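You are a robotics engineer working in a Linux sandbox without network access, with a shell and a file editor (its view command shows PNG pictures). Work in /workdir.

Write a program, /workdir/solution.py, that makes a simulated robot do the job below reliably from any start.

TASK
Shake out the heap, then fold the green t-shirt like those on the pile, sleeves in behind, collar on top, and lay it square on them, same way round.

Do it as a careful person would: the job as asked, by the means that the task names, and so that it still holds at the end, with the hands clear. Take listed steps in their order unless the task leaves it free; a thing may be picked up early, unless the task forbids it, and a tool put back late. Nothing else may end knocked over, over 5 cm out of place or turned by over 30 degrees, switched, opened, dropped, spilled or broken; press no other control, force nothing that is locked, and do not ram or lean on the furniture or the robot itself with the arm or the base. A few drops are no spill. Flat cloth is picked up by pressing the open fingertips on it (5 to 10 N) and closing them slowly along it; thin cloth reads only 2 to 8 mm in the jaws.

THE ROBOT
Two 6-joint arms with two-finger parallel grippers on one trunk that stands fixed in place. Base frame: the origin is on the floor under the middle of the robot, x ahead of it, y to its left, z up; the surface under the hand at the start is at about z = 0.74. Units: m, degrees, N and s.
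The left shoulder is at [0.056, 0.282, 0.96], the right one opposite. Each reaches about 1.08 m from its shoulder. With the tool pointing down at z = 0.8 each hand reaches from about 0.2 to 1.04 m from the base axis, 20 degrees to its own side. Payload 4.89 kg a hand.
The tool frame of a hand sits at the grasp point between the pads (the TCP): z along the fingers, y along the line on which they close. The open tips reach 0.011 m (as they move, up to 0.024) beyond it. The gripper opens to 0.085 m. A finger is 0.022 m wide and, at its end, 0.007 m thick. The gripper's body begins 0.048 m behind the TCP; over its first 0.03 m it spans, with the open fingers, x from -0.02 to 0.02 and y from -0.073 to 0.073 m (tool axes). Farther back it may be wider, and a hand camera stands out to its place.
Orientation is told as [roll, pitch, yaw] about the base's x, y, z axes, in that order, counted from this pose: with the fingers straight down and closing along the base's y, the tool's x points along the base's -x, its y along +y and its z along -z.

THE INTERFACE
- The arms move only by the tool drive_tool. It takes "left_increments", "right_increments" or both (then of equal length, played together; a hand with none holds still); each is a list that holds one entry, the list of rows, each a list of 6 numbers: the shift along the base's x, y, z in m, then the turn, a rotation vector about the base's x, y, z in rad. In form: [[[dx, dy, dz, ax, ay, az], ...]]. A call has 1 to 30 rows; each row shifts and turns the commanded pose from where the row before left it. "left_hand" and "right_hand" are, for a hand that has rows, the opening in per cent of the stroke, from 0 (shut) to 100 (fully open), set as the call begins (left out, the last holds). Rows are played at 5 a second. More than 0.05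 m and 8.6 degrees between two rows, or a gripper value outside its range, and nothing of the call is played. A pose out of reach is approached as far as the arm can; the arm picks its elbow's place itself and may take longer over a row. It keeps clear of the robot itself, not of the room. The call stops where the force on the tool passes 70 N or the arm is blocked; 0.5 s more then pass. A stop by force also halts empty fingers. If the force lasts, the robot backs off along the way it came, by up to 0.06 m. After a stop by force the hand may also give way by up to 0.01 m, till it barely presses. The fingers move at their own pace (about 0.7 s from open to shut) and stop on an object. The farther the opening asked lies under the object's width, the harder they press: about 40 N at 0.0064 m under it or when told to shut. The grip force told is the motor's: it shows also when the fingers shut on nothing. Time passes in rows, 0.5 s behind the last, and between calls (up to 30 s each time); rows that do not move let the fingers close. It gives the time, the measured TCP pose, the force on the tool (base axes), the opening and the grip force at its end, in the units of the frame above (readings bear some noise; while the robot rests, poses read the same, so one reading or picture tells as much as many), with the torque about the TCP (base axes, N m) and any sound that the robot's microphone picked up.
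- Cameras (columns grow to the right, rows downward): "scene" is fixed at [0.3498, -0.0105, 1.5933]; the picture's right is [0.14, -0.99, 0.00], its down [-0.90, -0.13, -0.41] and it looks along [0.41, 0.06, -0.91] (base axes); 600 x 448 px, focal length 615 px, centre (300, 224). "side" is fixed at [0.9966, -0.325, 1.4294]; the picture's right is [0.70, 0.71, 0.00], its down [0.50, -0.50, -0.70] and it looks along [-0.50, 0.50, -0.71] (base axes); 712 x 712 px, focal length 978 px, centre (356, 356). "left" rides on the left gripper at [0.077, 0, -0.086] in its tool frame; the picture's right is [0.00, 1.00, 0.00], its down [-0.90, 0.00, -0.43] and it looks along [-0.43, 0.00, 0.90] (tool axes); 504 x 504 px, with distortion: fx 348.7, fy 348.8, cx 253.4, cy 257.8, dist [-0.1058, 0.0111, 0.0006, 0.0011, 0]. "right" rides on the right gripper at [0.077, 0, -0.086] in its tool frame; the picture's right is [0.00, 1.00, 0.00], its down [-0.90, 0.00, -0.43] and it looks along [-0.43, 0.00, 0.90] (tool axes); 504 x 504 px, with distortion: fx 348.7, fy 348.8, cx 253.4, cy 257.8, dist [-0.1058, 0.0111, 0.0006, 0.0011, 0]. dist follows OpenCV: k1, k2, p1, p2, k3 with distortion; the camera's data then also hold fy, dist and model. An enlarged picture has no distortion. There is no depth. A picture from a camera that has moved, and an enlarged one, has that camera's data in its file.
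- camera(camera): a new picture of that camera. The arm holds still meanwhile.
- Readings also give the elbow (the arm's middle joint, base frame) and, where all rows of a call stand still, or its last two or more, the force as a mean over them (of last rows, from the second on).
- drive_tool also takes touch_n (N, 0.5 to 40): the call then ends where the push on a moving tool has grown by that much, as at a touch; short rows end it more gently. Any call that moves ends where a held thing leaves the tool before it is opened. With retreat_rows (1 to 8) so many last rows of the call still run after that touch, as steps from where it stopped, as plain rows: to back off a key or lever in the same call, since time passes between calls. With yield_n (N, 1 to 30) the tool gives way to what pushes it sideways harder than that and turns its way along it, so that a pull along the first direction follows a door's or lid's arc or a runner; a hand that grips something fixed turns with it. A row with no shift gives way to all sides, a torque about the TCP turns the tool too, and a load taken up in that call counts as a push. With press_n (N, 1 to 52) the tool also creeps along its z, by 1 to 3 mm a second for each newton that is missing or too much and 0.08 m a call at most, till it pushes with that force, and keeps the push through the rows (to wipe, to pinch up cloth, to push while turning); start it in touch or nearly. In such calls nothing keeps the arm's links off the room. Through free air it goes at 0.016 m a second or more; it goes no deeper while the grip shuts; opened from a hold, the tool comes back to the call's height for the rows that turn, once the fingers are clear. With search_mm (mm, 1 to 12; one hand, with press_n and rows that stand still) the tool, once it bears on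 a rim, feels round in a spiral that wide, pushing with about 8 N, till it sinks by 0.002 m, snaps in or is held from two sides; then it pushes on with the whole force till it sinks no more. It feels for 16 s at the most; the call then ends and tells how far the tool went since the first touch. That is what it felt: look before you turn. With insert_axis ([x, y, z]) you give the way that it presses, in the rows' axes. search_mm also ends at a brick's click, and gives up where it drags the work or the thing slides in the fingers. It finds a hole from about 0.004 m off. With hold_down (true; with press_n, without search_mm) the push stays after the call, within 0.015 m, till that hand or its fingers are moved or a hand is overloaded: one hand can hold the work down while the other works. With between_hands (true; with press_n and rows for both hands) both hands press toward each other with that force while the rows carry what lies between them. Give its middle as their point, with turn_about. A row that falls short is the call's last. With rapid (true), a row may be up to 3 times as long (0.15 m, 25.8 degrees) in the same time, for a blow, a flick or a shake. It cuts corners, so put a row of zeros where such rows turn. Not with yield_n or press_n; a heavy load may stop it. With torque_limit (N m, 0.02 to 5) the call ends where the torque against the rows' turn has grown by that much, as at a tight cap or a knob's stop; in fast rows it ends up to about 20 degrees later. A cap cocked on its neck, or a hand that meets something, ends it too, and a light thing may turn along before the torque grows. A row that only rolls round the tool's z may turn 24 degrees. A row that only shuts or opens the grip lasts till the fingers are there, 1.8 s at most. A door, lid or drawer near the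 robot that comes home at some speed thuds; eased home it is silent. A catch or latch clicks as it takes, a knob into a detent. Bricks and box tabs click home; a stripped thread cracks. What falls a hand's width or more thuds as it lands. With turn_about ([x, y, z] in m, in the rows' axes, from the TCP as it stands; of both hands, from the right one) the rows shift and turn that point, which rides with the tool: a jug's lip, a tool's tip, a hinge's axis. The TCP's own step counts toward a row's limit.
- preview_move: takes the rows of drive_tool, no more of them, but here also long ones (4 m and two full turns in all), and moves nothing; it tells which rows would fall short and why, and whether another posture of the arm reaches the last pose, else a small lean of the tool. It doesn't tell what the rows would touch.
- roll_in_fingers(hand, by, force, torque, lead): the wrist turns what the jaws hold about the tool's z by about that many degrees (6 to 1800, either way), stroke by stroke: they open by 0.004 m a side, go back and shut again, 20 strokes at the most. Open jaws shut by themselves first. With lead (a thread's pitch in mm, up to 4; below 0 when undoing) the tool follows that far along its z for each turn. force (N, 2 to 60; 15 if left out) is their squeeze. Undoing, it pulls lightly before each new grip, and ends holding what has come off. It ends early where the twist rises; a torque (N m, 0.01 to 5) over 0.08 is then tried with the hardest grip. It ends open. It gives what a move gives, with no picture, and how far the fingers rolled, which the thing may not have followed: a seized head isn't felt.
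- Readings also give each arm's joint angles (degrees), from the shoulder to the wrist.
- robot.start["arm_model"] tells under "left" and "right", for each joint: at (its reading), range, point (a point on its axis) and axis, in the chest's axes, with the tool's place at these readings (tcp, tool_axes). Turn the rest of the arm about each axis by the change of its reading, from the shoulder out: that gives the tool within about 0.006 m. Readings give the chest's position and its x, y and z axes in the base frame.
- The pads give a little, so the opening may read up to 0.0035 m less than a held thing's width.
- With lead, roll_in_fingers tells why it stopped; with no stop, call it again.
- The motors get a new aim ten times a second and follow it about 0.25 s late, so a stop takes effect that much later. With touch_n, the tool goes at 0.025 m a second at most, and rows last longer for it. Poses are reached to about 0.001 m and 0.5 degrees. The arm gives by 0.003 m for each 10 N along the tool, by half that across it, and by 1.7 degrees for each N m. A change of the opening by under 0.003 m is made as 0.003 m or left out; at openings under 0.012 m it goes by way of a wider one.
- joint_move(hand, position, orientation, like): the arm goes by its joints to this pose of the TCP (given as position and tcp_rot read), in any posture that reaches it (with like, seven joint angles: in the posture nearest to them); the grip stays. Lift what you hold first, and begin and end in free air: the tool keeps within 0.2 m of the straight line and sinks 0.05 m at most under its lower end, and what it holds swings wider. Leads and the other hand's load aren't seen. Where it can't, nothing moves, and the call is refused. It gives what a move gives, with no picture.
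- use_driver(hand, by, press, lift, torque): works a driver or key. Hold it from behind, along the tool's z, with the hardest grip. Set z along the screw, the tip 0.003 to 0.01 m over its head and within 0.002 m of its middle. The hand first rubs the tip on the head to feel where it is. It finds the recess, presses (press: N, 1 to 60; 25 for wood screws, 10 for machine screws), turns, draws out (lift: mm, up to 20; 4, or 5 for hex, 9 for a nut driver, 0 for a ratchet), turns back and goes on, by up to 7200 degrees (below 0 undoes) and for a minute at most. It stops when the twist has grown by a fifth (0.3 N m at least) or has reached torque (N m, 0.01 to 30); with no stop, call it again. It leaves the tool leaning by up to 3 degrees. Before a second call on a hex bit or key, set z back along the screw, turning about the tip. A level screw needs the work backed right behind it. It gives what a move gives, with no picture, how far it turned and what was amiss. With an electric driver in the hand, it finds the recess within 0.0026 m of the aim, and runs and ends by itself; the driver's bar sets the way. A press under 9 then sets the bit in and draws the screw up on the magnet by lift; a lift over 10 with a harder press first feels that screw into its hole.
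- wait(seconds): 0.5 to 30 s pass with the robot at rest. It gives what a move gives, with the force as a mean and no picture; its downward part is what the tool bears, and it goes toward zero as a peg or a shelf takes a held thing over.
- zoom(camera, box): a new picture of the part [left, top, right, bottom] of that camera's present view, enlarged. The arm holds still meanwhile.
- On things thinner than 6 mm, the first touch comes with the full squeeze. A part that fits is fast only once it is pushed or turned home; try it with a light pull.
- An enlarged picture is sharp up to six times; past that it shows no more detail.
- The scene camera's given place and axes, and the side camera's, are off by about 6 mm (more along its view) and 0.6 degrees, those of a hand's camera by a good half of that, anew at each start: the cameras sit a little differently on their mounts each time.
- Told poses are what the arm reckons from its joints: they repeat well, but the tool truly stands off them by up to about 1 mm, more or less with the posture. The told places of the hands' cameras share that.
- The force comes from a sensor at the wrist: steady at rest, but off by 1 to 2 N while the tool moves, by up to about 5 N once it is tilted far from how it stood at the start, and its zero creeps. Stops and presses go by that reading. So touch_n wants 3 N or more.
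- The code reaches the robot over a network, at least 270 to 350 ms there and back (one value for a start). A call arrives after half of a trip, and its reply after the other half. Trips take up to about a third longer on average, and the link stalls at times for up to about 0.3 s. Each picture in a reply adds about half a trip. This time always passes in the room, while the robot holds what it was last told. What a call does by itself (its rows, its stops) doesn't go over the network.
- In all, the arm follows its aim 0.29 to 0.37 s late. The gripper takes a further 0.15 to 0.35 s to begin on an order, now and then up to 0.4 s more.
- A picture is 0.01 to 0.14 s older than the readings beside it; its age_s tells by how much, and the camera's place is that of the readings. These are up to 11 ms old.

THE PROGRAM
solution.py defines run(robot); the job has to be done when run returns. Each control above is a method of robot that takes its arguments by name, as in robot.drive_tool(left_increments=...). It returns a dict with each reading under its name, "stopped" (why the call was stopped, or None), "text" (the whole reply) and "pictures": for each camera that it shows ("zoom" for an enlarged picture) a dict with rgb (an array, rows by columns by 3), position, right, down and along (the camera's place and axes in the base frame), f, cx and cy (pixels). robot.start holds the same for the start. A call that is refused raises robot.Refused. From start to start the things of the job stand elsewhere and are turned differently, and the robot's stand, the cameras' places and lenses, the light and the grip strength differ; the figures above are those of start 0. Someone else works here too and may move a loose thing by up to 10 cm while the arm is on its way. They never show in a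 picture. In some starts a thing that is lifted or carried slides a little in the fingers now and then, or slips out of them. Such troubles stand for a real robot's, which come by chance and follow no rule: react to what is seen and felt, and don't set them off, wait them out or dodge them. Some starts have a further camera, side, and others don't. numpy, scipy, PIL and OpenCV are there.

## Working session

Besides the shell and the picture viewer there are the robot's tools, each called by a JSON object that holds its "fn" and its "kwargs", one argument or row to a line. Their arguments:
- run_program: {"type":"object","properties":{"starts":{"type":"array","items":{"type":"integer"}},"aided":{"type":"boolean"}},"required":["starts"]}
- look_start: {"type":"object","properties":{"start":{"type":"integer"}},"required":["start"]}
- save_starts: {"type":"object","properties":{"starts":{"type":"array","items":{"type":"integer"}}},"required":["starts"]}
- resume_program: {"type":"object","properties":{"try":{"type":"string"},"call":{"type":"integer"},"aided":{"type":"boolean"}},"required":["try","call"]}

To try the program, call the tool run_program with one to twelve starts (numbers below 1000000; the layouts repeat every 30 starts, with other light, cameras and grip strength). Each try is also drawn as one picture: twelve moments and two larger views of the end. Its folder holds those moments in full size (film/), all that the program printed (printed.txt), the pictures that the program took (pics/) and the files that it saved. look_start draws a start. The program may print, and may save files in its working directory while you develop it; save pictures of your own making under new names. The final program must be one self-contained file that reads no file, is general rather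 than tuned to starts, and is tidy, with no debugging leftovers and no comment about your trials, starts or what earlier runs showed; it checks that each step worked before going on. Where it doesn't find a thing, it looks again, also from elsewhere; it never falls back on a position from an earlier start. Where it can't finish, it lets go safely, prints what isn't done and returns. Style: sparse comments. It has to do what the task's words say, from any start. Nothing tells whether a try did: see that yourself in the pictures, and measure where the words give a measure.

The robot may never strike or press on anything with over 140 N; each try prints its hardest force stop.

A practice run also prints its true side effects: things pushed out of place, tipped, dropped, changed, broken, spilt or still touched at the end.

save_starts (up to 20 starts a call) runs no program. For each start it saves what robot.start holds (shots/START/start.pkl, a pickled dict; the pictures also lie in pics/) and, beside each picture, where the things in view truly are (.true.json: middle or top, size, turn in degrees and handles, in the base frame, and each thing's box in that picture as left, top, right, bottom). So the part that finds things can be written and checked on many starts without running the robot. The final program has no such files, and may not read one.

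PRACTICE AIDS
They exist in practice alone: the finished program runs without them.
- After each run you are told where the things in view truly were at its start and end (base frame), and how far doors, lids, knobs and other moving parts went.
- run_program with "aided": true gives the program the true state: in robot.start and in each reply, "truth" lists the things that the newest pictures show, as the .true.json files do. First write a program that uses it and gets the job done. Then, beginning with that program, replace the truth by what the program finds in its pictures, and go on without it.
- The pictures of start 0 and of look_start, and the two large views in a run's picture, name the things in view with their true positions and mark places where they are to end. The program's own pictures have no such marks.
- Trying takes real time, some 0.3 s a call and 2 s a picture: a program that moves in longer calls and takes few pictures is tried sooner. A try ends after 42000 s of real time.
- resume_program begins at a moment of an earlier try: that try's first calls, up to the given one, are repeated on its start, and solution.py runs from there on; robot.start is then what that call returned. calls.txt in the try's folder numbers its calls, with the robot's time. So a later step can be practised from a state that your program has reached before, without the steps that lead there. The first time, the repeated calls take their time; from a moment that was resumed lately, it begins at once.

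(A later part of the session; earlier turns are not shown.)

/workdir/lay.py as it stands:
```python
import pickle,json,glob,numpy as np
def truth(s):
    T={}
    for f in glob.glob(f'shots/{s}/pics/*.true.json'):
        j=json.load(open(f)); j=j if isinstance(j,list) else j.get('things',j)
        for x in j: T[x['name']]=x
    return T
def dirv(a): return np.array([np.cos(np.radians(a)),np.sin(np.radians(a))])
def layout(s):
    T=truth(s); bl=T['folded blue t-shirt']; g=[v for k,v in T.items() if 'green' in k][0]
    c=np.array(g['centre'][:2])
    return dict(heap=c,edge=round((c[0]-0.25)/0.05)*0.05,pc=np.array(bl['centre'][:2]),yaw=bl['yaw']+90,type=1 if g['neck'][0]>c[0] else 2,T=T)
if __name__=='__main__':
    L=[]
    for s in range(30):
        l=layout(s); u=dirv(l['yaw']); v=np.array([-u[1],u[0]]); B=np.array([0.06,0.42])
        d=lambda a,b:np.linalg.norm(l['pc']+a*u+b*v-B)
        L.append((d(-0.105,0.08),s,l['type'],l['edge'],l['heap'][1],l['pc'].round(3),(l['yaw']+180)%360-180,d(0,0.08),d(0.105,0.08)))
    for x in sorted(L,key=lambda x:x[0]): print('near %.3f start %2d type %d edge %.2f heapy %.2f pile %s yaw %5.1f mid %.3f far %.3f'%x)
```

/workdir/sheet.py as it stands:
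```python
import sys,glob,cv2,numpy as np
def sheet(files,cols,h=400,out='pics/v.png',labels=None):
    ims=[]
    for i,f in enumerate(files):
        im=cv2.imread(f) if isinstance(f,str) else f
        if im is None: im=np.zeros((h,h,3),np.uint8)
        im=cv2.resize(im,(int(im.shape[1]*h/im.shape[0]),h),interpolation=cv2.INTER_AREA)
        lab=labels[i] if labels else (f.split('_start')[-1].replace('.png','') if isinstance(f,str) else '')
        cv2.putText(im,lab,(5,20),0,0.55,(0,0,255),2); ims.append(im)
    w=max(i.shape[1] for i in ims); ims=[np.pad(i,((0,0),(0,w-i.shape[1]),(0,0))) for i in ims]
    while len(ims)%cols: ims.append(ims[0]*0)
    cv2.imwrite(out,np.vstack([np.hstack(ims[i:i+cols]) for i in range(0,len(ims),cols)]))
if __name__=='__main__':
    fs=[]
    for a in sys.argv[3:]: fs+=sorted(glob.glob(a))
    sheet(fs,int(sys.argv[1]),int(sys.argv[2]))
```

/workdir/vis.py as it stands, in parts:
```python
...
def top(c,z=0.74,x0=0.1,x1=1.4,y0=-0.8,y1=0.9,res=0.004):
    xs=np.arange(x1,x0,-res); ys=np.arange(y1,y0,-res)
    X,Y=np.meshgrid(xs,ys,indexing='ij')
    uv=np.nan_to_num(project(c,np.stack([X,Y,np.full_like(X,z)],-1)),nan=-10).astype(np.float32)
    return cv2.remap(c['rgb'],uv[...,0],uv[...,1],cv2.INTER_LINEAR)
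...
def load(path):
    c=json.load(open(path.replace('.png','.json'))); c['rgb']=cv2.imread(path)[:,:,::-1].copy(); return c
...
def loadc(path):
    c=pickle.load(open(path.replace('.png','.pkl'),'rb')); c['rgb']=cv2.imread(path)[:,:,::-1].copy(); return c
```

View /workdir/pics/v1.png

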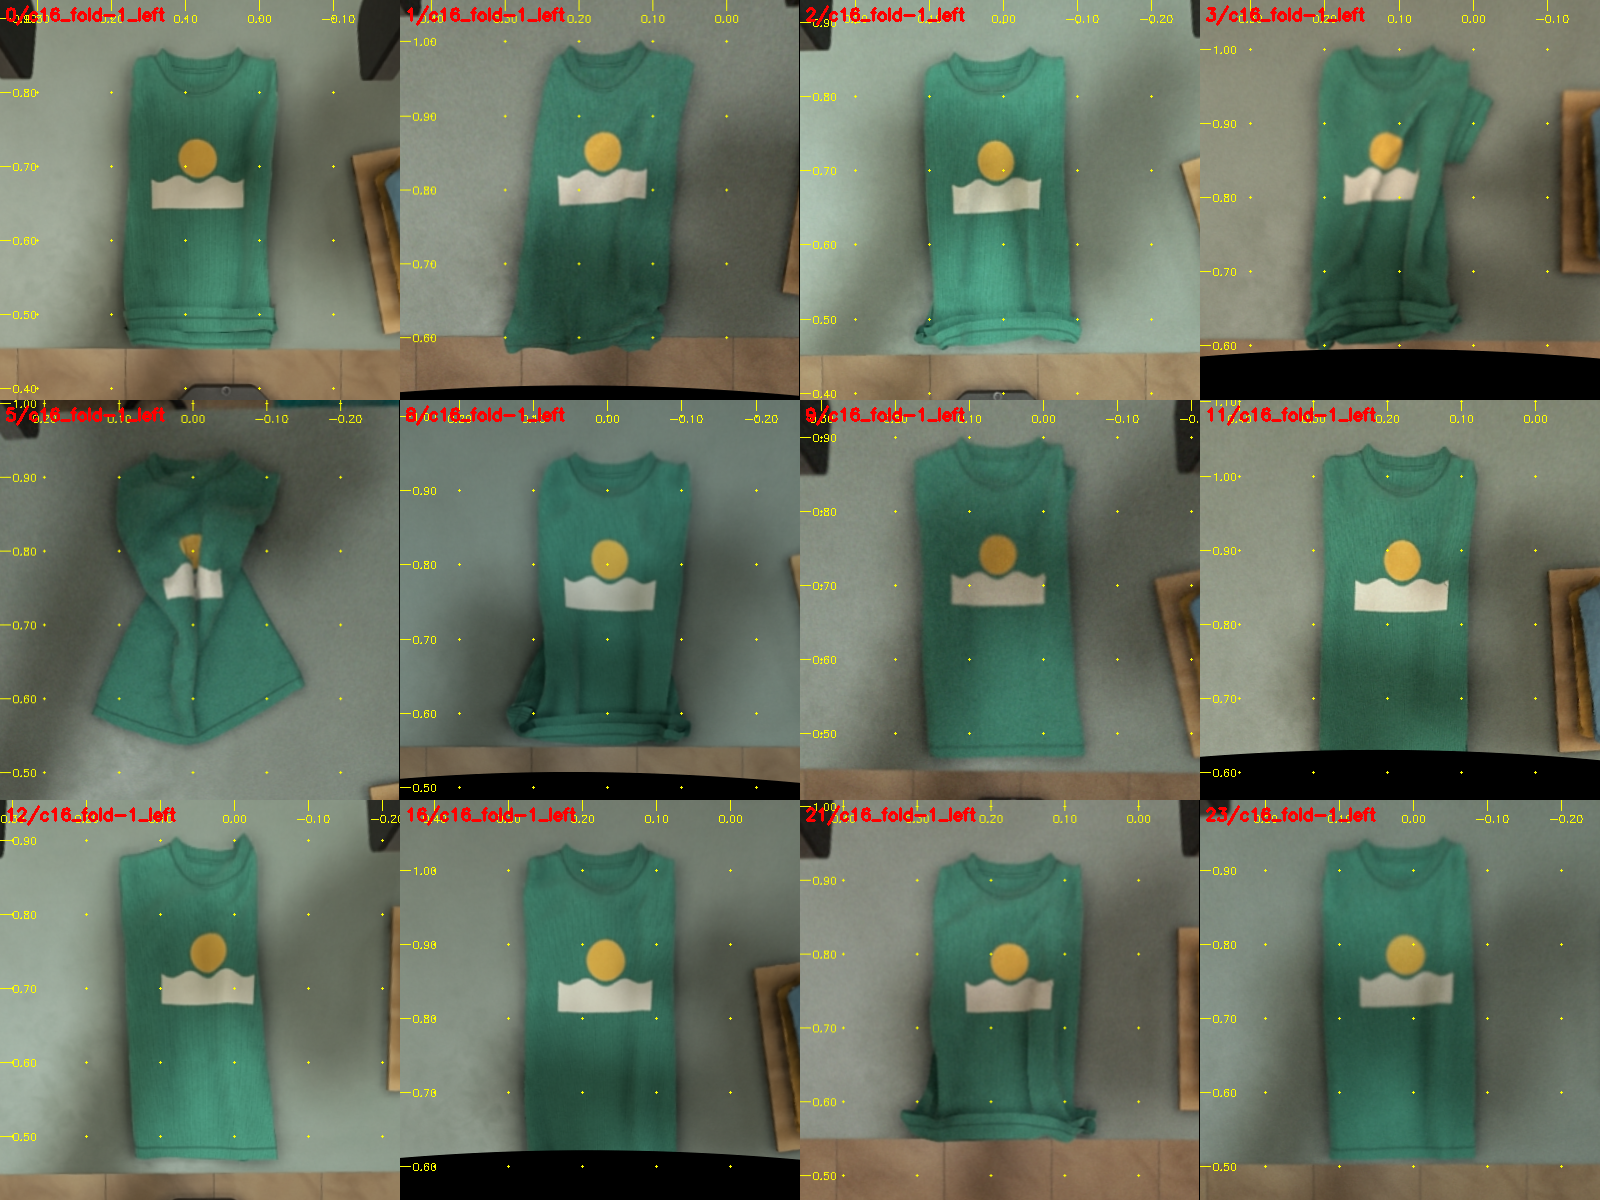

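View /workdir/pics/v2.png

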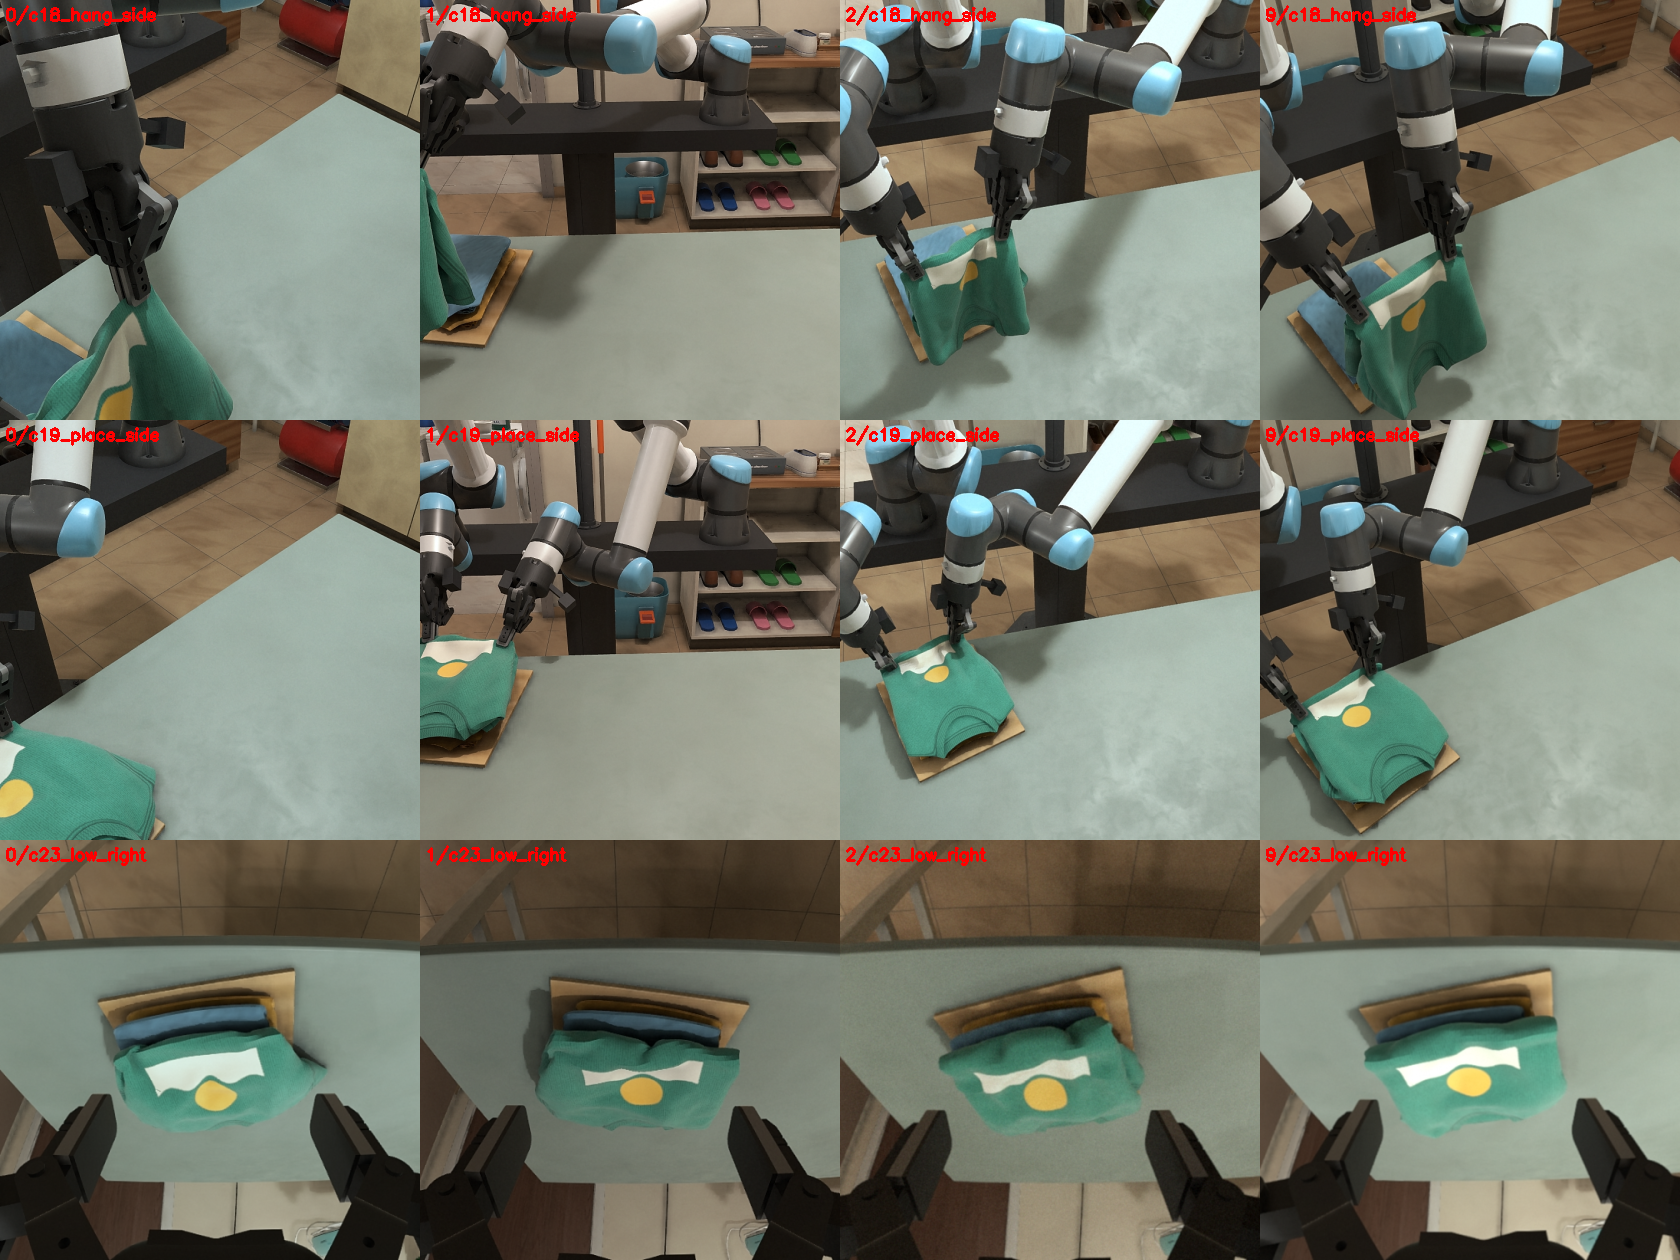

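```bash
cd /workdir; python3 - <<'E'
import pickle,glob,numpy as np
for s in (0,1,2,9,11,16,21,23):
    d=pickle.load(open(glob.glob(f'runs/007_start{s}/c*_top_right.pkl')[0],'rb'))
    for x in d['truth']:
        if 'green' in x['name'] or (s==9 and 'shirt' in x['name']): print(s,{k:v for k,v in x.items() if k not in('box','name')})
for s in range(30):
    st=pickle.load(open(f'shots/{s}/start.pkl','rb')); c=st['pictures']['scene']; sd=st['pictures'].get('side')
    print(s,np.round(c['position'],2),np.round(c['along'],2),round(c['f']),c['rgb'].shape[:2],'| side',None if sd is None else np.round(sd['position'],2))
E
for s in 0 1 2 3 5 8 9 11 12 16 21 23; do echo -n "$s: "; grep " pinch n=[15] " runs/007_start$s/log.txt | grep -o "op[0-9.]*" | tr '\n' ' '; echo; done
```

```text
0 {'centre': [0.638, -0.247, 0.798], 'corners': [[0.502, -0.193, 0.809], [0.545, -0.365, 0.802], [0.751, -0.351, 0.787], [0.657, -0.091, 0.75]], 'top_z': 0.833, 'own_corners': [[0.631, -0.158, 0.76], [0.655, -0.325, 0.791], [0.734, -0.29, 0.785], [0.687, -0.15, 0.763]], 'lies_open': 0.38, 'neck': [0.75, -0.22, 0.754]}
1 {'centre': [0.766, -0.214, 0.798], 'corners': [[0.642, -0.279, 0.808], [0.849, -0.347, 0.761], [0.868, -0.094, 0.798], [0.678, -0.099, 0.802]], 'top_z': 0.827, 'own_corners': [[0.856, -0.125, 0.765], [0.797, -0.316, 0.785], [0.851, -0.314, 0.767], [0.797, -0.176, 0.794]], 'lies_open': 0.36, 'neck': [0.888, -0.198, 0.784]}
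2 {'centre': [0.607, -0.385, 0.805], 'corners': [[0.483, -0.336, 0.811], [0.54, -0.503, 0.802], [0.746, -0.459, 0.795], [0.678, -0.255, 0.785]], 'top_z': 0.829, 'own_corners': [[0.619, -0.271, 0.759], [0.687, -0.46, 0.805], [0.646, -0.374, 0.796], [0.649, -0.353, 0.792]], 'lies_open': 0.33, 'neck': [0.728, -0.352, 0.79]}
9 {'centre': [0.606, -0.286, 0.803], 'corners': [[0.488, -0.209, 0.806], [0.534, -0.402, 0.802], [0.745, -0.347, 0.808], [0.685, -0.157, 0.775]], 'top_z': 0.826, 'own_corners': [[0.641, -0.204, 0.791], [0.679, -0.343, 0.795], [0.691, -0.307, 0.793], [0.668, -0.241, 0.791]], 'lies_open': 0.35, 'neck': [0.732, -0.265, 0.783]}
9 {'centre': [0.615, -0.289, 0.779], 'size': [0.189, 0.229, 0.021], 'yaw': -76.0, 'tilt': 0, 'foot_top_z': [0.769, 0.79]}
9 {'centre': [0.625, -0.277, 0.758], 'size': [0.189, 0.229, 0.021], 'yaw': -78.0, 'tilt': 0, 'foot_top_z': [0.746, 0.77]}
11 {'centre': [0.754, -0.134, 0.802], 'corners': [[0.644, -0.05, 0.8], [0.66, -0.239, 0.81], [0.875, -0.222, 0.786], [0.847, -0.017, 0.783]], 'top_z': 0.826, 'own_corners': [[0.819, -0.051, 0.795], [0.812, -0.185, 0.804], [0.826, -0.134, 0.799], [0.807, -0.104, 0.795]], 'lies_open': 0.33, 'neck': [0.872, -0.134, 0.774]}
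16 {'centre': [0.749, -0.149, 0.803], 'corners': [[0.64, -0.073, 0.807], [0.662, -0.255, 0.806], [0.872, -0.25, 0.787], [0.835, -0.031, 0.777]], 'top_z': 0.826, 'own_corners': [[0.806, -0.065, 0.796], [0.809, -0.166, 0.806], [0.795, -0.141, 0.796], [0.801, -0.112, 0.802]], 'lies_open': 0.33, 'neck': [0.873, -0.152, 0.783]}
21 {'centre': [0.704, -0.174, 0.803], 'corners': [[0.608, -0.268, 0.812], [0.824, -0.281, 0.784], [0.816, -0.076, 0.788], [0.605, -0.074, 0.805]], 'top_z': 0.83, 'own_corners': [[0.714, -0.063, 0.749], [0.748, -0.254, 0.794], [0.785, -0.191, 0.797], [0.743, -0.142, 0.79]], 'lies_open': 0.35, 'neck': [0.833, -0.174, 0.783]}
23 {'centre': [0.709, -0.391, 0.804], 'corners': [[0.613, -0.294, 0.817], [0.62, -0.488, 0.805], [0.821, -0.492, 0.772], [0.8, -0.274, 0.784]], 'top_z': 0.832, 'own_corners': [[0.763, -0.325, 0.795], [0.758, -0.458, 0.795], [0.785, -0.41, 0.791], [0.771, -0.362, 0.791]], 'lies_open': 0.32, 'neck': [0.821, -0.397, 0.791]}
0 [ 0.35 -0.01  1.59] [ 0.41  0.06 -0.91] 615 (448, 600) | side [ 1.   -0.32  1.43]
1 [0.91 0.04 1.65] [-0.23  0.05 -0.97] 605 (448, 600) | side [1.43 0.08 1.27]
2 [ 0.74 -0.06  1.62] [-0.16 -0.08 -0.98] 615 (448, 600) | side [ 1.28 -0.32  1.74]
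3 [0.84 0.38 1.64] [-0.11 -0.43 -0.9 ] 615 (448, 600) | side [ 1.07 -0.25  1.48]
4 [ 0.81 -0.15  1.59] [-0.33  0.18 -0.93] 615 (448, 600) | side [1.61 0.13 1.99]
5 [ 0.35 -0.14  1.71] [ 0.13 -0.09 -0.99] 448 (448, 600) | side [ 1.07 -0.04  1.42]
6 [0.22 0.05 1.62] [ 0.35 -0.07 -0.93] 582 (448, 600) | side [ 0.06 -0.92  1.45]
7 [ 0.89 -0.06  1.59] [-0.38  0.09 -0.92] 615 (448, 600) | side [ 1.4  -0.43  1.5 ]
8 [ 0.89 -0.12  1.64] [-0.29  0.04 -0.96] 615 (448, 600) | side [0.78 0.46 1.46]
9 [ 0.2  -0.02  1.86] [ 0.44 -0.02 -0.9 ] 615 (448, 600) | side [ 1.22 -0.39  1.68]
10 [0.59 0.06 1.66] [ 0.12 -0.21 -0.97] 615 (448, 600) | side [0.98 0.54 1.33]
11 [0.93 0.07 1.64] [-0.23 -0.03 -0.97] 615 (448, 600) | side [ 1.1  -0.52  1.79]
12 [0.73 0.04 1.59] [-0.13 -0.15 -0.98] 615 (448, 600) | side [ 1.52 -0.13  2.02]
13 [0.87 0.   1.65] [-0.29 -0.02 -0.96] 554 (448, 600) | side [0.23 0.49 1.29]
14 [ 0.37 -0.16  1.62] [ 0.41  0.16 -0.9 ] 615 (448, 600) | side [1.26 0.12 1.28]
15 [0.36 0.11 1.62] [ 0.39 -0.16 -0.91] 615 (448, 600) | side [ 1.15 -0.17  1.43]
16 [0.93 0.05 1.64] [-0.29  0.07 -0.96] 615 (448, 600) | side [1.58 0.59 1.47]
17 [ 0.98 -0.09  1.6 ] [-0.42  0.02 -0.91] 615 (448, 600) | side [ 0.92 -0.64  1.34]
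18 [ 0.93 -0.16  1.66] [-0.35  0.2  -0.92] 615 (448, 600) | side [1.04 0.49 1.49]
19 [ 0.25 -0.06  1.72] [ 0.28 -0.01 -0.96] 572 (448, 600) | side [1.16 0.01 1.31]
20 [0.95 0.09 1.63] [-0.34 -0.02 -0.94] 615 (448, 600) | side [ 0.92 -0.47  1.4 ]
21 [0.84 0.04 1.67] [-0.23 -0.13 -0.97] 615 (448, 600) | side [1.53 0.35 1.58]
22 [0.63 0.04 1.65] [ 0.12  0.13 -0.98] 606 (448, 600) | side [0.92 0.52 1.46]
23 [ 0.81 -0.12  1.58] [-0.17  0.2  -0.96] 615 (448, 600) | side [ 1.38 -0.37  1.58]
24 [ 0.22 -0.26  1.65] [ 0.34  0.12 -0.93] 615 (448, 600) | side [1.09 0.04 1.38]
25 [0.88 0.11 1.59] [-0.37 -0.14 -0.92] 605 (448, 600) | side [0.34 0.59 1.26]
26 [ 0.25 -0.04  2.02] [ 0.19 -0.02 -0.98] 615 (448, 600) | side [ 0.76 -0.46  1.5 ]
27 [0.82 0.   1.58] [-0.29  0.06 -0.96] 615 (448, 600) | side [0.19 0.47 1.28]
28 [ 0.35 -0.15  1.67] [ 0.1   0.07 -0.99] 438 (448, 600) | side [1.22 0.17 1.65]
29 [0.25 0.12 1.93] [ 0.37 -0.1  -0.92] 615 (448, 600) | side [1.15 0.3  1.32]
0: op2.3 op2.9 op3.6 op2.0 op3.6 op3.6 op4.0 op4.9 op3.2 op2.3 
1: op2.5 op1.5 op3.1 op3.7 op3.7 op3.1 op3.7 op4.0 op4.0 op3.7 
2: op2.5 op2.7 op3.5 op4.0 op4.0 op6.0 op4.5 op4.7 op5.5 op6.7 
3: op2.3 op1.6 op2.9 op3.6 op3.6 op3.9 op2.3 op2.1 op3.9 op2.3 
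5: op2.8 op2.4 op4.8 op2.8 op3.2 op0.0 op3.6 op0.0 op4.4 op4.0 
8: op2.5 op2.5 op3.2 op2.9 op4.0 op2.5 op3.6 op3.6 op6.1 op3.6 
9: op2.9 op2.4 op4.1 op4.3 op3.6 op4.1 op3.6 op4.3 op6.0 op7.2 
11: op2.9 op2.9 op3.6 op3.2 op4.3 op3.6 op3.2 op3.2 op6.7 op4.3 
12: op2.9 op2.4 op3.5 op4.0 op4.0 op2.9 op3.3 op4.0 op4.0 op6.8 
16: op2.9 op2.4 op4.0 op2.9 op3.6 op4.0 op3.6 op4.0 op6.7 op6.5 
21: op2.3 op2.3 op4.3 op4.1 op4.1 op3.2 op3.5 op3.5 op6.1 op4.9 
23: op3.2 op2.4 op3.2 op2.9 op5.1 op3.5 op3.5 op5.1 op4.8 op6.4 
```

```bash
cd /workdir; python3 sheet.py 6 320 'runs/007_start[0258]/c0[1-4]*.png' 'runs/007_start1[16]/c0[1-4]*.png'; cat vis.py
```

```text
import numpy as np, cv2
def project(c,P):
    d=P-np.asarray(c['position'])
    z=d@np.asarray(c['along']); z=np.where(z>1e-3,z,np.nan)
    x=d@np.asarray(c['right'])/z; y=d@np.asarray(c['down'])/z
    if 'dist' in c:
        k1,k2,p1,p2,k3=c['dist']; r2=x*x+y*y
        g=1+k1*r2+k2*r2*r2+k3*r2**3
        g=np.where(r2<1.6,g,np.nan)
        x,y=x*g+2*p1*x*y+p2*(r2+2*x*x), y*g+p1*(r2+2*y*y)+2*p2*x*y
    return np.stack([c['cx']+c['f']*x,c['cy']+c.get('fy',c['f'])*y],-1)
def top(c,z=0.74,x0=0.1,x1=1.4,y0=-0.8,y1=0.9,res=0.004):
    xs=np.arange(x1,x0,-res); ys=np.arange(y1,y0,-res)
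    X,Y=np.meshgrid(xs,ys,indexing='ij')
    uv=np.nan_to_num(project(c,np.stack([X,Y,np.full_like(X,z)],-1)),nan=-10).astype(np.float32)
    return cv2.remap(c['rgb'],uv[...,0],uv[...,1],cv2.INTER_LINEAR)
import json
def load(path):
    c=json.load(open(path.replace('.png','.json'))); c['rgb']=cv2.imread(path)[:,:,::-1].copy(); return c
def grid(im,x1,y1,res,step=0.05):
    im=im[:,:,::-1].copy(); H,W=im.shape[:2]
    for x in np.arange(np.floor(x1/step)*step,x1-H*res,-step):
        r=int(round((x1-x)/res)); cv2.line(im,(0,r),(10,r),(0,255,255),1); cv2.putText(im,'%.2f'%x,(12,r+4),0,0.35,(0,255,255),1)
        for y in np.arange(np.floor(y1/step)*step,y1-W*res,-step):
            cv2.circle(im,(int(round((y1-y)/res)),r),1,(0,255,255),-1)
    for y in np.arange(np.floor(y1/step)*step,y1-W*res,-step):
        c=int(round((y1-y)/res)); cv2.line(im,(c,0),(c,10),(0,255,255),1); cv2.putText(im,'%.2f'%y,(c-12,22),0,0.35,(0,255,255),1)
    return im
import pickle
def loadc(path):
    c=pickle.load(open(path.replace('.png','.pkl'),'rb')); c['rgb']=cv2.imread(path)[:,:,::-1].copy(); return c
```

View /workdir/pics/v.png

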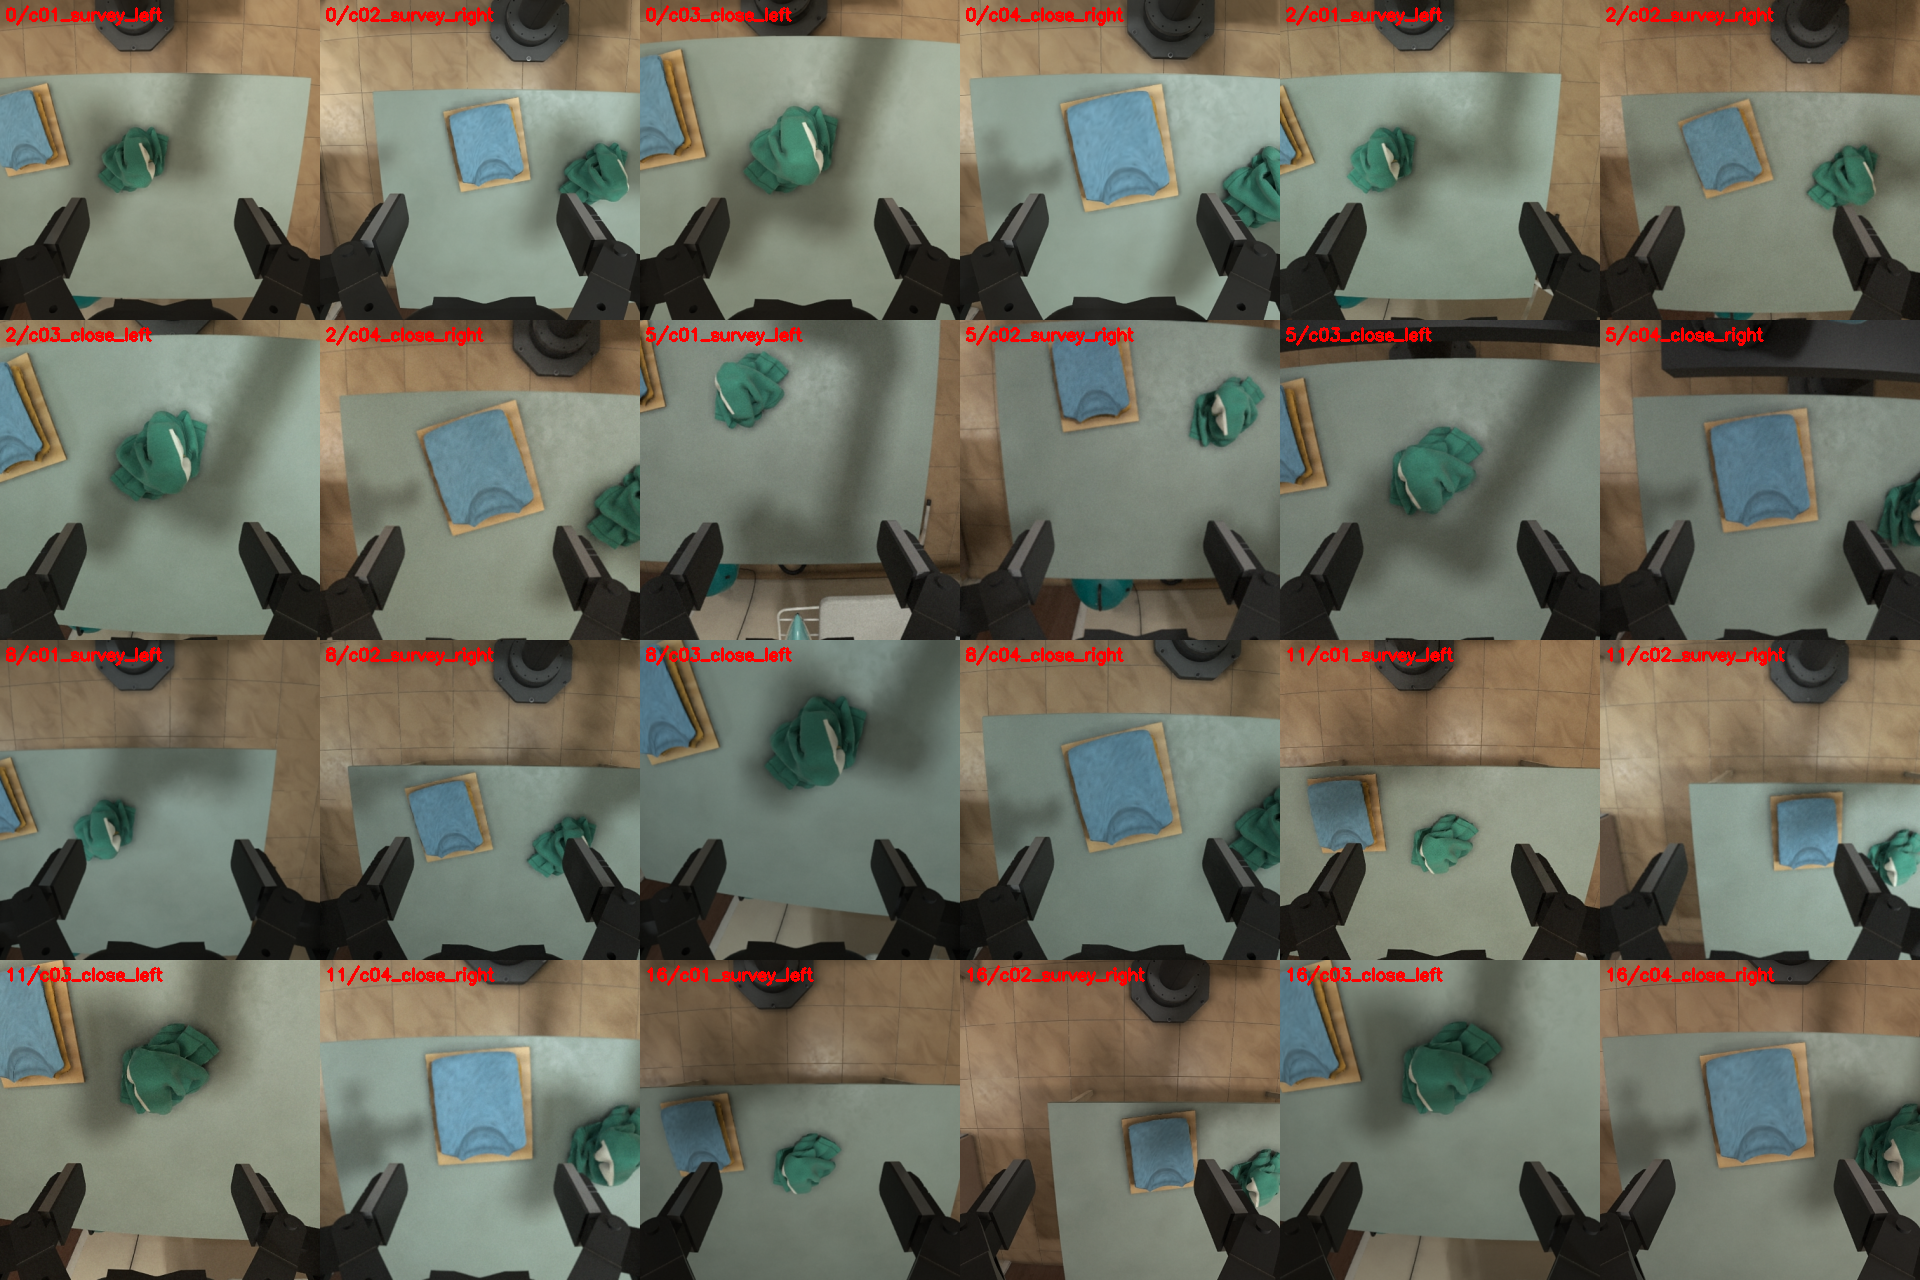

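```bash
cd /workdir; cat > st1.py <<'E'
import glob,pickle,numpy as np,cv2,lay
from vis import *
rows=[]
def stats(c,name,L):
    t=top(c,0.745,0.1,1.4,-0.8,0.9,0.004).astype(float); t=cv2.blur(t,(3,3))
    X,Y=np.meshgrid(np.arange(1.4,0.1,-0.004),np.arange(0.9,-0.8,-0.004),indexing='ij')
    a=np.log((t[...,1]+4)/(t[...,0]+4)); b=np.log((t[...,1]+4)/(t[...,2]+4)); g=t[...,1]
    d=np.hypot(X-L['heap'][0],Y-L['heap'][1]); dp=np.hypot(X-L['pc'][0],Y-L['pc'][1])
    out=name
    for nm,k in (('tab',(d>0.16)&(d<0.24)&(dp>0.22)&(g>45)),('cloth',(d<0.07)&(a>0.3)),('blue',(dp<0.06)&(g>30)),('floor',(X<L['edge']-0.02)&(X>L['edge']-0.08)&(g>45))):
        out+=' | %s '%nm+('a %.2f %.2f %.2f b %.2f %.2f %.2f g %3.0f'%(*np.percentile(a[k],[3,50,97]),*np.percentile(b[k],[3,50,97]),np.median(g[k])) if k.sum()>50 else '-')
    print(out)
for f in sorted(glob.glob('runs/007*/c0[12]_survey*.png')):
    s=int(f.split('_start')[1].split('/')[0]); stats(loadc(f),'%2d %s'%(s,f[-8:-4]),lay.layout(s))
for s in (4,6,7,10,13,14,15,17,18,19,20,22,24,25,26,27,28,29):
    st=pickle.load(open(f'shots/{s}/start.pkl','rb')); stats(st['pictures']['left'],'%2d L'%s,lay.layout(s))
E
python3 st1.py; python3 - <<'E'
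import sys; sys.path.insert(0,'/workdir')
import lay,glob,cv2,numpy as np
from vis import *
from sheet import sheet
ims=[]
for s in (0,8,9,11,5,1):
    L=lay.layout(s); c=L['heap']; sg=1 if L['type']==1 else -1; r=0.0006; h=0.16
    im=top(loadc(f'runs/007_start{s}/c03_close_left.png'),0.745,c[0]-h,c[0]+h,c[1]-h,c[1]+h,r)[:,:,::-1].copy()
    for p,d in (((0.046,-0.107),(0,1)),((-0.063,0.094),(-.707,.707))):
        for k in (-0.021,0,0.021):
            q=sg*np.array(p)+k*np.array(d); cv2.circle(im,(int((h-q[1])/r),int((h-q[0])/r)),4,(0,0,255),-1)
    ims.append(im)
sheet(ims,3,530)
E
```

```text
 0 left | tab a 0.02 0.05 0.06 b 0.10 0.13 0.17 g 148 | cloth a 0.41 0.57 0.63 b 0.21 0.23 0.27 g  91 | blue a 0.26 0.28 0.29 b -0.08 -0.07 -0.07 g 146 | floor a -0.22 -0.20 -0.05 b 0.10 0.30 0.33 g 130
 0 ight | tab a 0.00 0.10 0.11 b 0.05 0.08 0.12 g 162 | cloth a 0.55 0.64 0.71 b 0.16 0.18 0.19 g  94 | blue a 0.31 0.33 0.35 b -0.12 -0.12 -0.11 g 161 | floor a -0.17 -0.14 -0.09 b 0.18 0.25 0.28 g 147
 1 left | tab a 0.03 0.05 0.06 b 0.09 0.10 0.11 g 121 | cloth a 0.44 0.61 0.65 b 0.14 0.16 0.18 g  94 | blue a 0.24 0.27 0.28 b -0.11 -0.10 -0.07 g  87 | floor a -0.23 -0.20 -0.12 b 0.16 0.26 0.31 g  91
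 1 ight | tab a 0.00 0.05 0.06 b 0.09 0.10 0.11 g 135 | cloth a 0.53 0.63 0.74 b 0.15 0.17 0.21 g  88 | blue a 0.26 0.28 0.29 b -0.10 -0.10 -0.08 g 103 | floor a -0.22 -0.20 -0.14 b 0.19 0.26 0.31 g  84
11 left | tab a 0.02 0.04 0.05 b 0.11 0.13 0.14 g 148 | cloth a 0.40 0.60 0.65 b 0.18 0.20 0.23 g 119 | blue a 0.23 0.26 0.27 b -0.07 -0.05 -0.03 g 102 | floor a -0.24 -0.21 -0.13 b 0.19 0.29 0.34 g 110
11 ight | tab a 0.07 0.11 0.11 b 0.05 0.07 0.09 g 164 | cloth a 0.39 0.65 0.75 b 0.11 0.14 0.17 g  98 | blue a 0.30 0.32 0.34 b -0.12 -0.11 -0.09 g 121 | floor a -0.17 -0.14 -0.06 b 0.14 0.23 0.28 g 117
12 left | tab a 0.05 0.08 0.10 b 0.08 0.12 0.16 g 134 | cloth a 0.46 0.61 0.68 b 0.19 0.22 0.24 g  80 | blue a 0.29 0.31 0.32 b -0.10 -0.09 -0.09 g 134 | floor a -0.19 -0.17 -0.01 b 0.07 0.28 0.32 g 115
12 ight | tab a -0.03 0.06 0.08 b 0.07 0.11 0.15 g 142 | cloth a 0.39 0.60 0.72 b 0.18 0.21 0.23 g  76 | blue a 0.29 0.30 0.32 b -0.11 -0.10 -0.09 g 134 | floor a -0.21 -0.18 -0.12 b 0.19 0.27 0.30 g 118
16 left | tab a 0.06 0.08 0.08 b 0.10 0.10 0.11 g 121 | cloth a 0.44 0.65 0.71 b 0.15 0.17 0.20 g  99 | blue a 0.28 0.30 0.31 b -0.10 -0.09 -0.06 g  84 | floor a -0.21 -0.17 -0.10 b 0.17 0.26 0.31 g  94
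16 ight | tab a 0.02 0.04 0.05 b 0.10 0.11 0.12 g 136 | cloth a 0.38 0.61 0.73 b 0.15 0.17 0.22 g  83 | blue a 0.24 0.26 0.28 b -0.09 -0.08 -0.06 g 100 | floor a -0.23 -0.21 -0.14 b 0.19 0.27 0.33 g  91
 2 left | tab a 0.07 0.10 0.11 b 0.08 0.11 0.15 g 148 | cloth a 0.39 0.62 0.68 b 0.16 0.19 0.25 g 114 | blue a -0.02 0.30 0.32 b -0.10 -0.09 0.24 g 110 | floor a -0.18 -0.14 0.02 b 0.06 0.28 0.32 g 130
 2 ight | tab a -0.05 0.05 0.06 b 0.09 0.12 0.17 g 135 | cloth a 0.53 0.63 0.68 b 0.18 0.20 0.22 g 102 | blue a 0.27 0.29 0.30 b -0.09 -0.08 -0.07 g 126 | floor a -0.24 -0.19 -0.14 b 0.22 0.30 0.34 g 117
21 left | tab a -0.00 0.03 0.04 b 0.07 0.09 0.13 g 143 | cloth a 0.40 0.56 0.61 b 0.14 0.15 0.17 g 116 | blue a 0.22 0.24 0.25 b -0.11 -0.09 -0.07 g 103 | floor a -0.25 -0.22 -0.15 b 0.17 0.25 0.30 g 113
21 ight | tab a 0.02 0.04 0.07 b 0.07 0.11 0.13 g 120 | cloth a 0.50 0.62 0.67 b 0.14 0.16 0.17 g 111 | blue a 0.26 0.27 0.29 b -0.11 -0.11 -0.08 g 130 | floor a -0.21 -0.18 -0.13 b 0.18 0.24 0.29 g 129
23 left | tab a 0.06 0.09 0.10 b 0.08 0.09 0.14 g 125 | cloth a 0.50 0.64 0.72 b 0.18 0.21 0.24 g  66 | blue a 0.18 0.30 0.32 b -0.11 -0.10 -0.01 g 114 | floor a -0.18 -0.15 -0.12 b 0.22 0.27 0.32 g 106
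23 ight | tab a -0.04 0.05 0.06 b 0.09 0.11 0.16 g 147 | cloth a 0.38 0.58 0.66 b 0.19 0.21 0.24 g  83 | blue a 0.27 0.28 0.30 b -0.10 -0.09 -0.08 g 138 | floor a -0.22 -0.18 -0.14 b 0.19 0.28 0.32 g 134
 3 left | tab a -0.01 0.00 0.02 b 0.13 0.14 0.15 g 141 | cloth a 0.42 0.55 0.59 b 0.20 0.21 0.22 g 109 | blue a 0.21 0.22 0.24 b -0.06 -0.05 -0.04 g 119 | floor a -0.27 -0.25 -0.17 b 0.21 0.31 0.35 g 106
 3 ight | tab a -0.02 0.07 0.08 b 0.07 0.09 0.11 g 169 | cloth a 0.54 0.63 0.72 b 0.15 0.16 0.18 g 116 | blue a 0.28 0.30 0.31 b -0.11 -0.10 -0.09 g 150 | floor a -0.20 -0.18 -0.11 b 0.18 0.26 0.31 g 115
 5 left | tab a 0.05 0.07 0.08 b 0.07 0.08 0.12 g 139 | cloth a 0.51 0.63 0.67 b 0.14 0.16 0.17 g 113 | blue - | floor -
 5 ight | tab a 0.05 0.07 0.08 b 0.08 0.08 0.12 g 140 | cloth a 0.36 0.61 0.73 b 0.14 0.16 0.21 g 116 | blue a 0.28 0.30 0.32 b -0.13 -0.12 -0.11 g 121 | floor -
 8 left | tab a 0.10 0.12 0.13 b 0.06 0.07 0.11 g 136 | cloth a 0.40 0.66 0.72 b 0.13 0.15 0.20 g  92 | blue a 0.29 0.33 0.35 b -0.13 -0.13 -0.09 g 124 | floor a -0.16 -0.13 -0.09 b 0.17 0.23 0.28 g 105
 8 ight | tab a 0.04 0.12 0.13 b 0.06 0.08 0.12 g 136 | cloth a 0.44 0.68 0.77 b 0.13 0.15 0.17 g  85 | blue a 0.33 0.35 0.37 b -0.13 -0.12 -0.12 g 123 | floor a -0.16 -0.13 -0.07 b 0.17 0.23 0.28 g 111
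 9 left | tab a 0.02 0.05 0.07 b 0.08 0.11 0.14 g 133 | cloth a 0.45 0.57 0.65 b 0.17 0.21 0.24 g  78 | blue a 0.26 0.28 0.29 b -0.11 -0.11 -0.09 g 128 | floor a -0.22 -0.20 -0.08 b 0.10 0.27 0.30 g 110
 9 ight | tab a -0.02 0.06 0.08 b 0.06 0.10 0.14 g 150 | cloth a 0.41 0.59 0.67 b 0.17 0.20 0.22 g  88 | blue a 0.28 0.30 0.32 b -0.11 -0.11 -0.10 g 149 | floor a -0.20 -0.17 -0.12 b 0.19 0.26 0.29 g 131
 4 L | tab a 0.01 0.04 0.05 b 0.07 0.08 0.14 g 122 | cloth a 0.42 0.62 0.67 b 0.13 0.15 0.19 g  91 | blue - | floor a -0.24 -0.22 -0.19 b 0.19 0.25 0.28 g  99
 6 L | tab a -0.00 0.04 0.04 b 0.08 0.10 0.16 g 184 | cloth a 0.47 0.59 0.64 b 0.17 0.19 0.20 g 139 | blue - | floor -
 7 L | tab a 0.02 0.05 0.06 b 0.09 0.11 0.16 g 155 | cloth a 0.46 0.61 0.65 b 0.16 0.18 0.23 g 114 | blue - | floor a -0.22 -0.20 -0.17 b 0.24 0.28 0.31 g 114
10 L | tab a -0.05 -0.02 -0.01 b 0.11 0.12 0.17 g 115 | cloth a 0.34 0.50 0.57 b 0.16 0.18 0.25 g  89 | blue - | floor a -0.30 -0.28 -0.25 b 0.24 0.29 0.32 g  88
13 L | tab a 0.05 0.08 0.09 b 0.09 0.10 0.14 g 143 | cloth a 0.51 0.64 0.68 b 0.15 0.17 0.20 g 105 | blue - | floor a -0.20 -0.18 -0.15 b 0.23 0.27 0.30 g 110
14 L | tab a 0.01 0.04 0.05 b 0.09 0.11 0.15 g  98 | cloth a 0.49 0.62 0.66 b 0.15 0.17 0.19 g  94 | blue - | floor -
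15 L | tab a 0.01 0.04 0.05 b 0.09 0.10 0.15 g 141 | cloth a 0.47 0.60 0.64 b 0.15 0.17 0.20 g 110 | blue - | floor a -0.23 -0.22 -0.19 b 0.23 0.27 0.30 g 108
17 L | tab a 0.02 0.05 0.06 b 0.07 0.08 0.11 g 161 | cloth a 0.43 0.58 0.65 b 0.13 0.15 0.18 g 120 | blue - | floor a -0.24 -0.22 -0.14 b 0.16 0.27 0.31 g 100
18 L | tab a 0.06 0.07 0.08 b 0.07 0.08 0.09 g 125 | cloth a 0.47 0.63 0.70 b 0.12 0.14 0.22 g  87 | blue - | floor a -0.20 -0.18 -0.16 b 0.21 0.24 0.28 g  93
19 L | tab a 0.01 0.04 0.06 b 0.06 0.09 0.13 g 164 | cloth a 0.48 0.59 0.64 b 0.14 0.16 0.18 g 123 | blue - | floor -
20 L | tab a 0.06 0.10 0.10 b 0.05 0.06 0.12 g 146 | cloth a 0.40 0.64 0.72 b 0.11 0.13 0.20 g 114 | blue - | floor a -0.18 -0.15 -0.13 b 0.19 0.24 0.27 g 123
22 L | tab a -0.03 0.00 0.02 b 0.15 0.16 0.21 g 108 | cloth a 0.37 0.54 0.63 b 0.19 0.22 0.33 g  91 | blue - | floor -
24 L | tab a -0.06 -0.04 -0.02 b 0.09 0.12 0.17 g 105 | cloth a 0.41 0.53 0.58 b 0.17 0.19 0.21 g  96 | blue - | floor -
25 L | tab a 0.08 0.11 0.12 b 0.02 0.04 0.09 g 139 | cloth a 0.56 0.68 0.72 b 0.09 0.10 0.12 g 112 | blue - | floor -
26 L | tab a 0.07 0.11 0.12 b 0.01 0.04 0.11 g 135 | cloth a 0.55 0.66 0.71 b 0.11 0.12 0.13 g 120 | blue - | floor -
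27 L | tab a 0.04 0.07 0.08 b 0.10 0.11 0.16 g 145 | cloth a 0.50 0.63 0.67 b 0.16 0.18 0.20 g 114 | blue - | floor -
28 L | tab a 0.08 0.11 0.13 b 0.02 0.05 0.10 g 159 | cloth a 0.56 0.68 0.72 b 0.09 0.12 0.13 g 121 | blue - | floor -
29 L | tab a 0.05 0.09 0.12 b 0.05 0.09 0.12 g 111 | cloth a 0.53 0.67 0.72 b 0.11 0.14 0.16 g 112 | blue - | floor -
```

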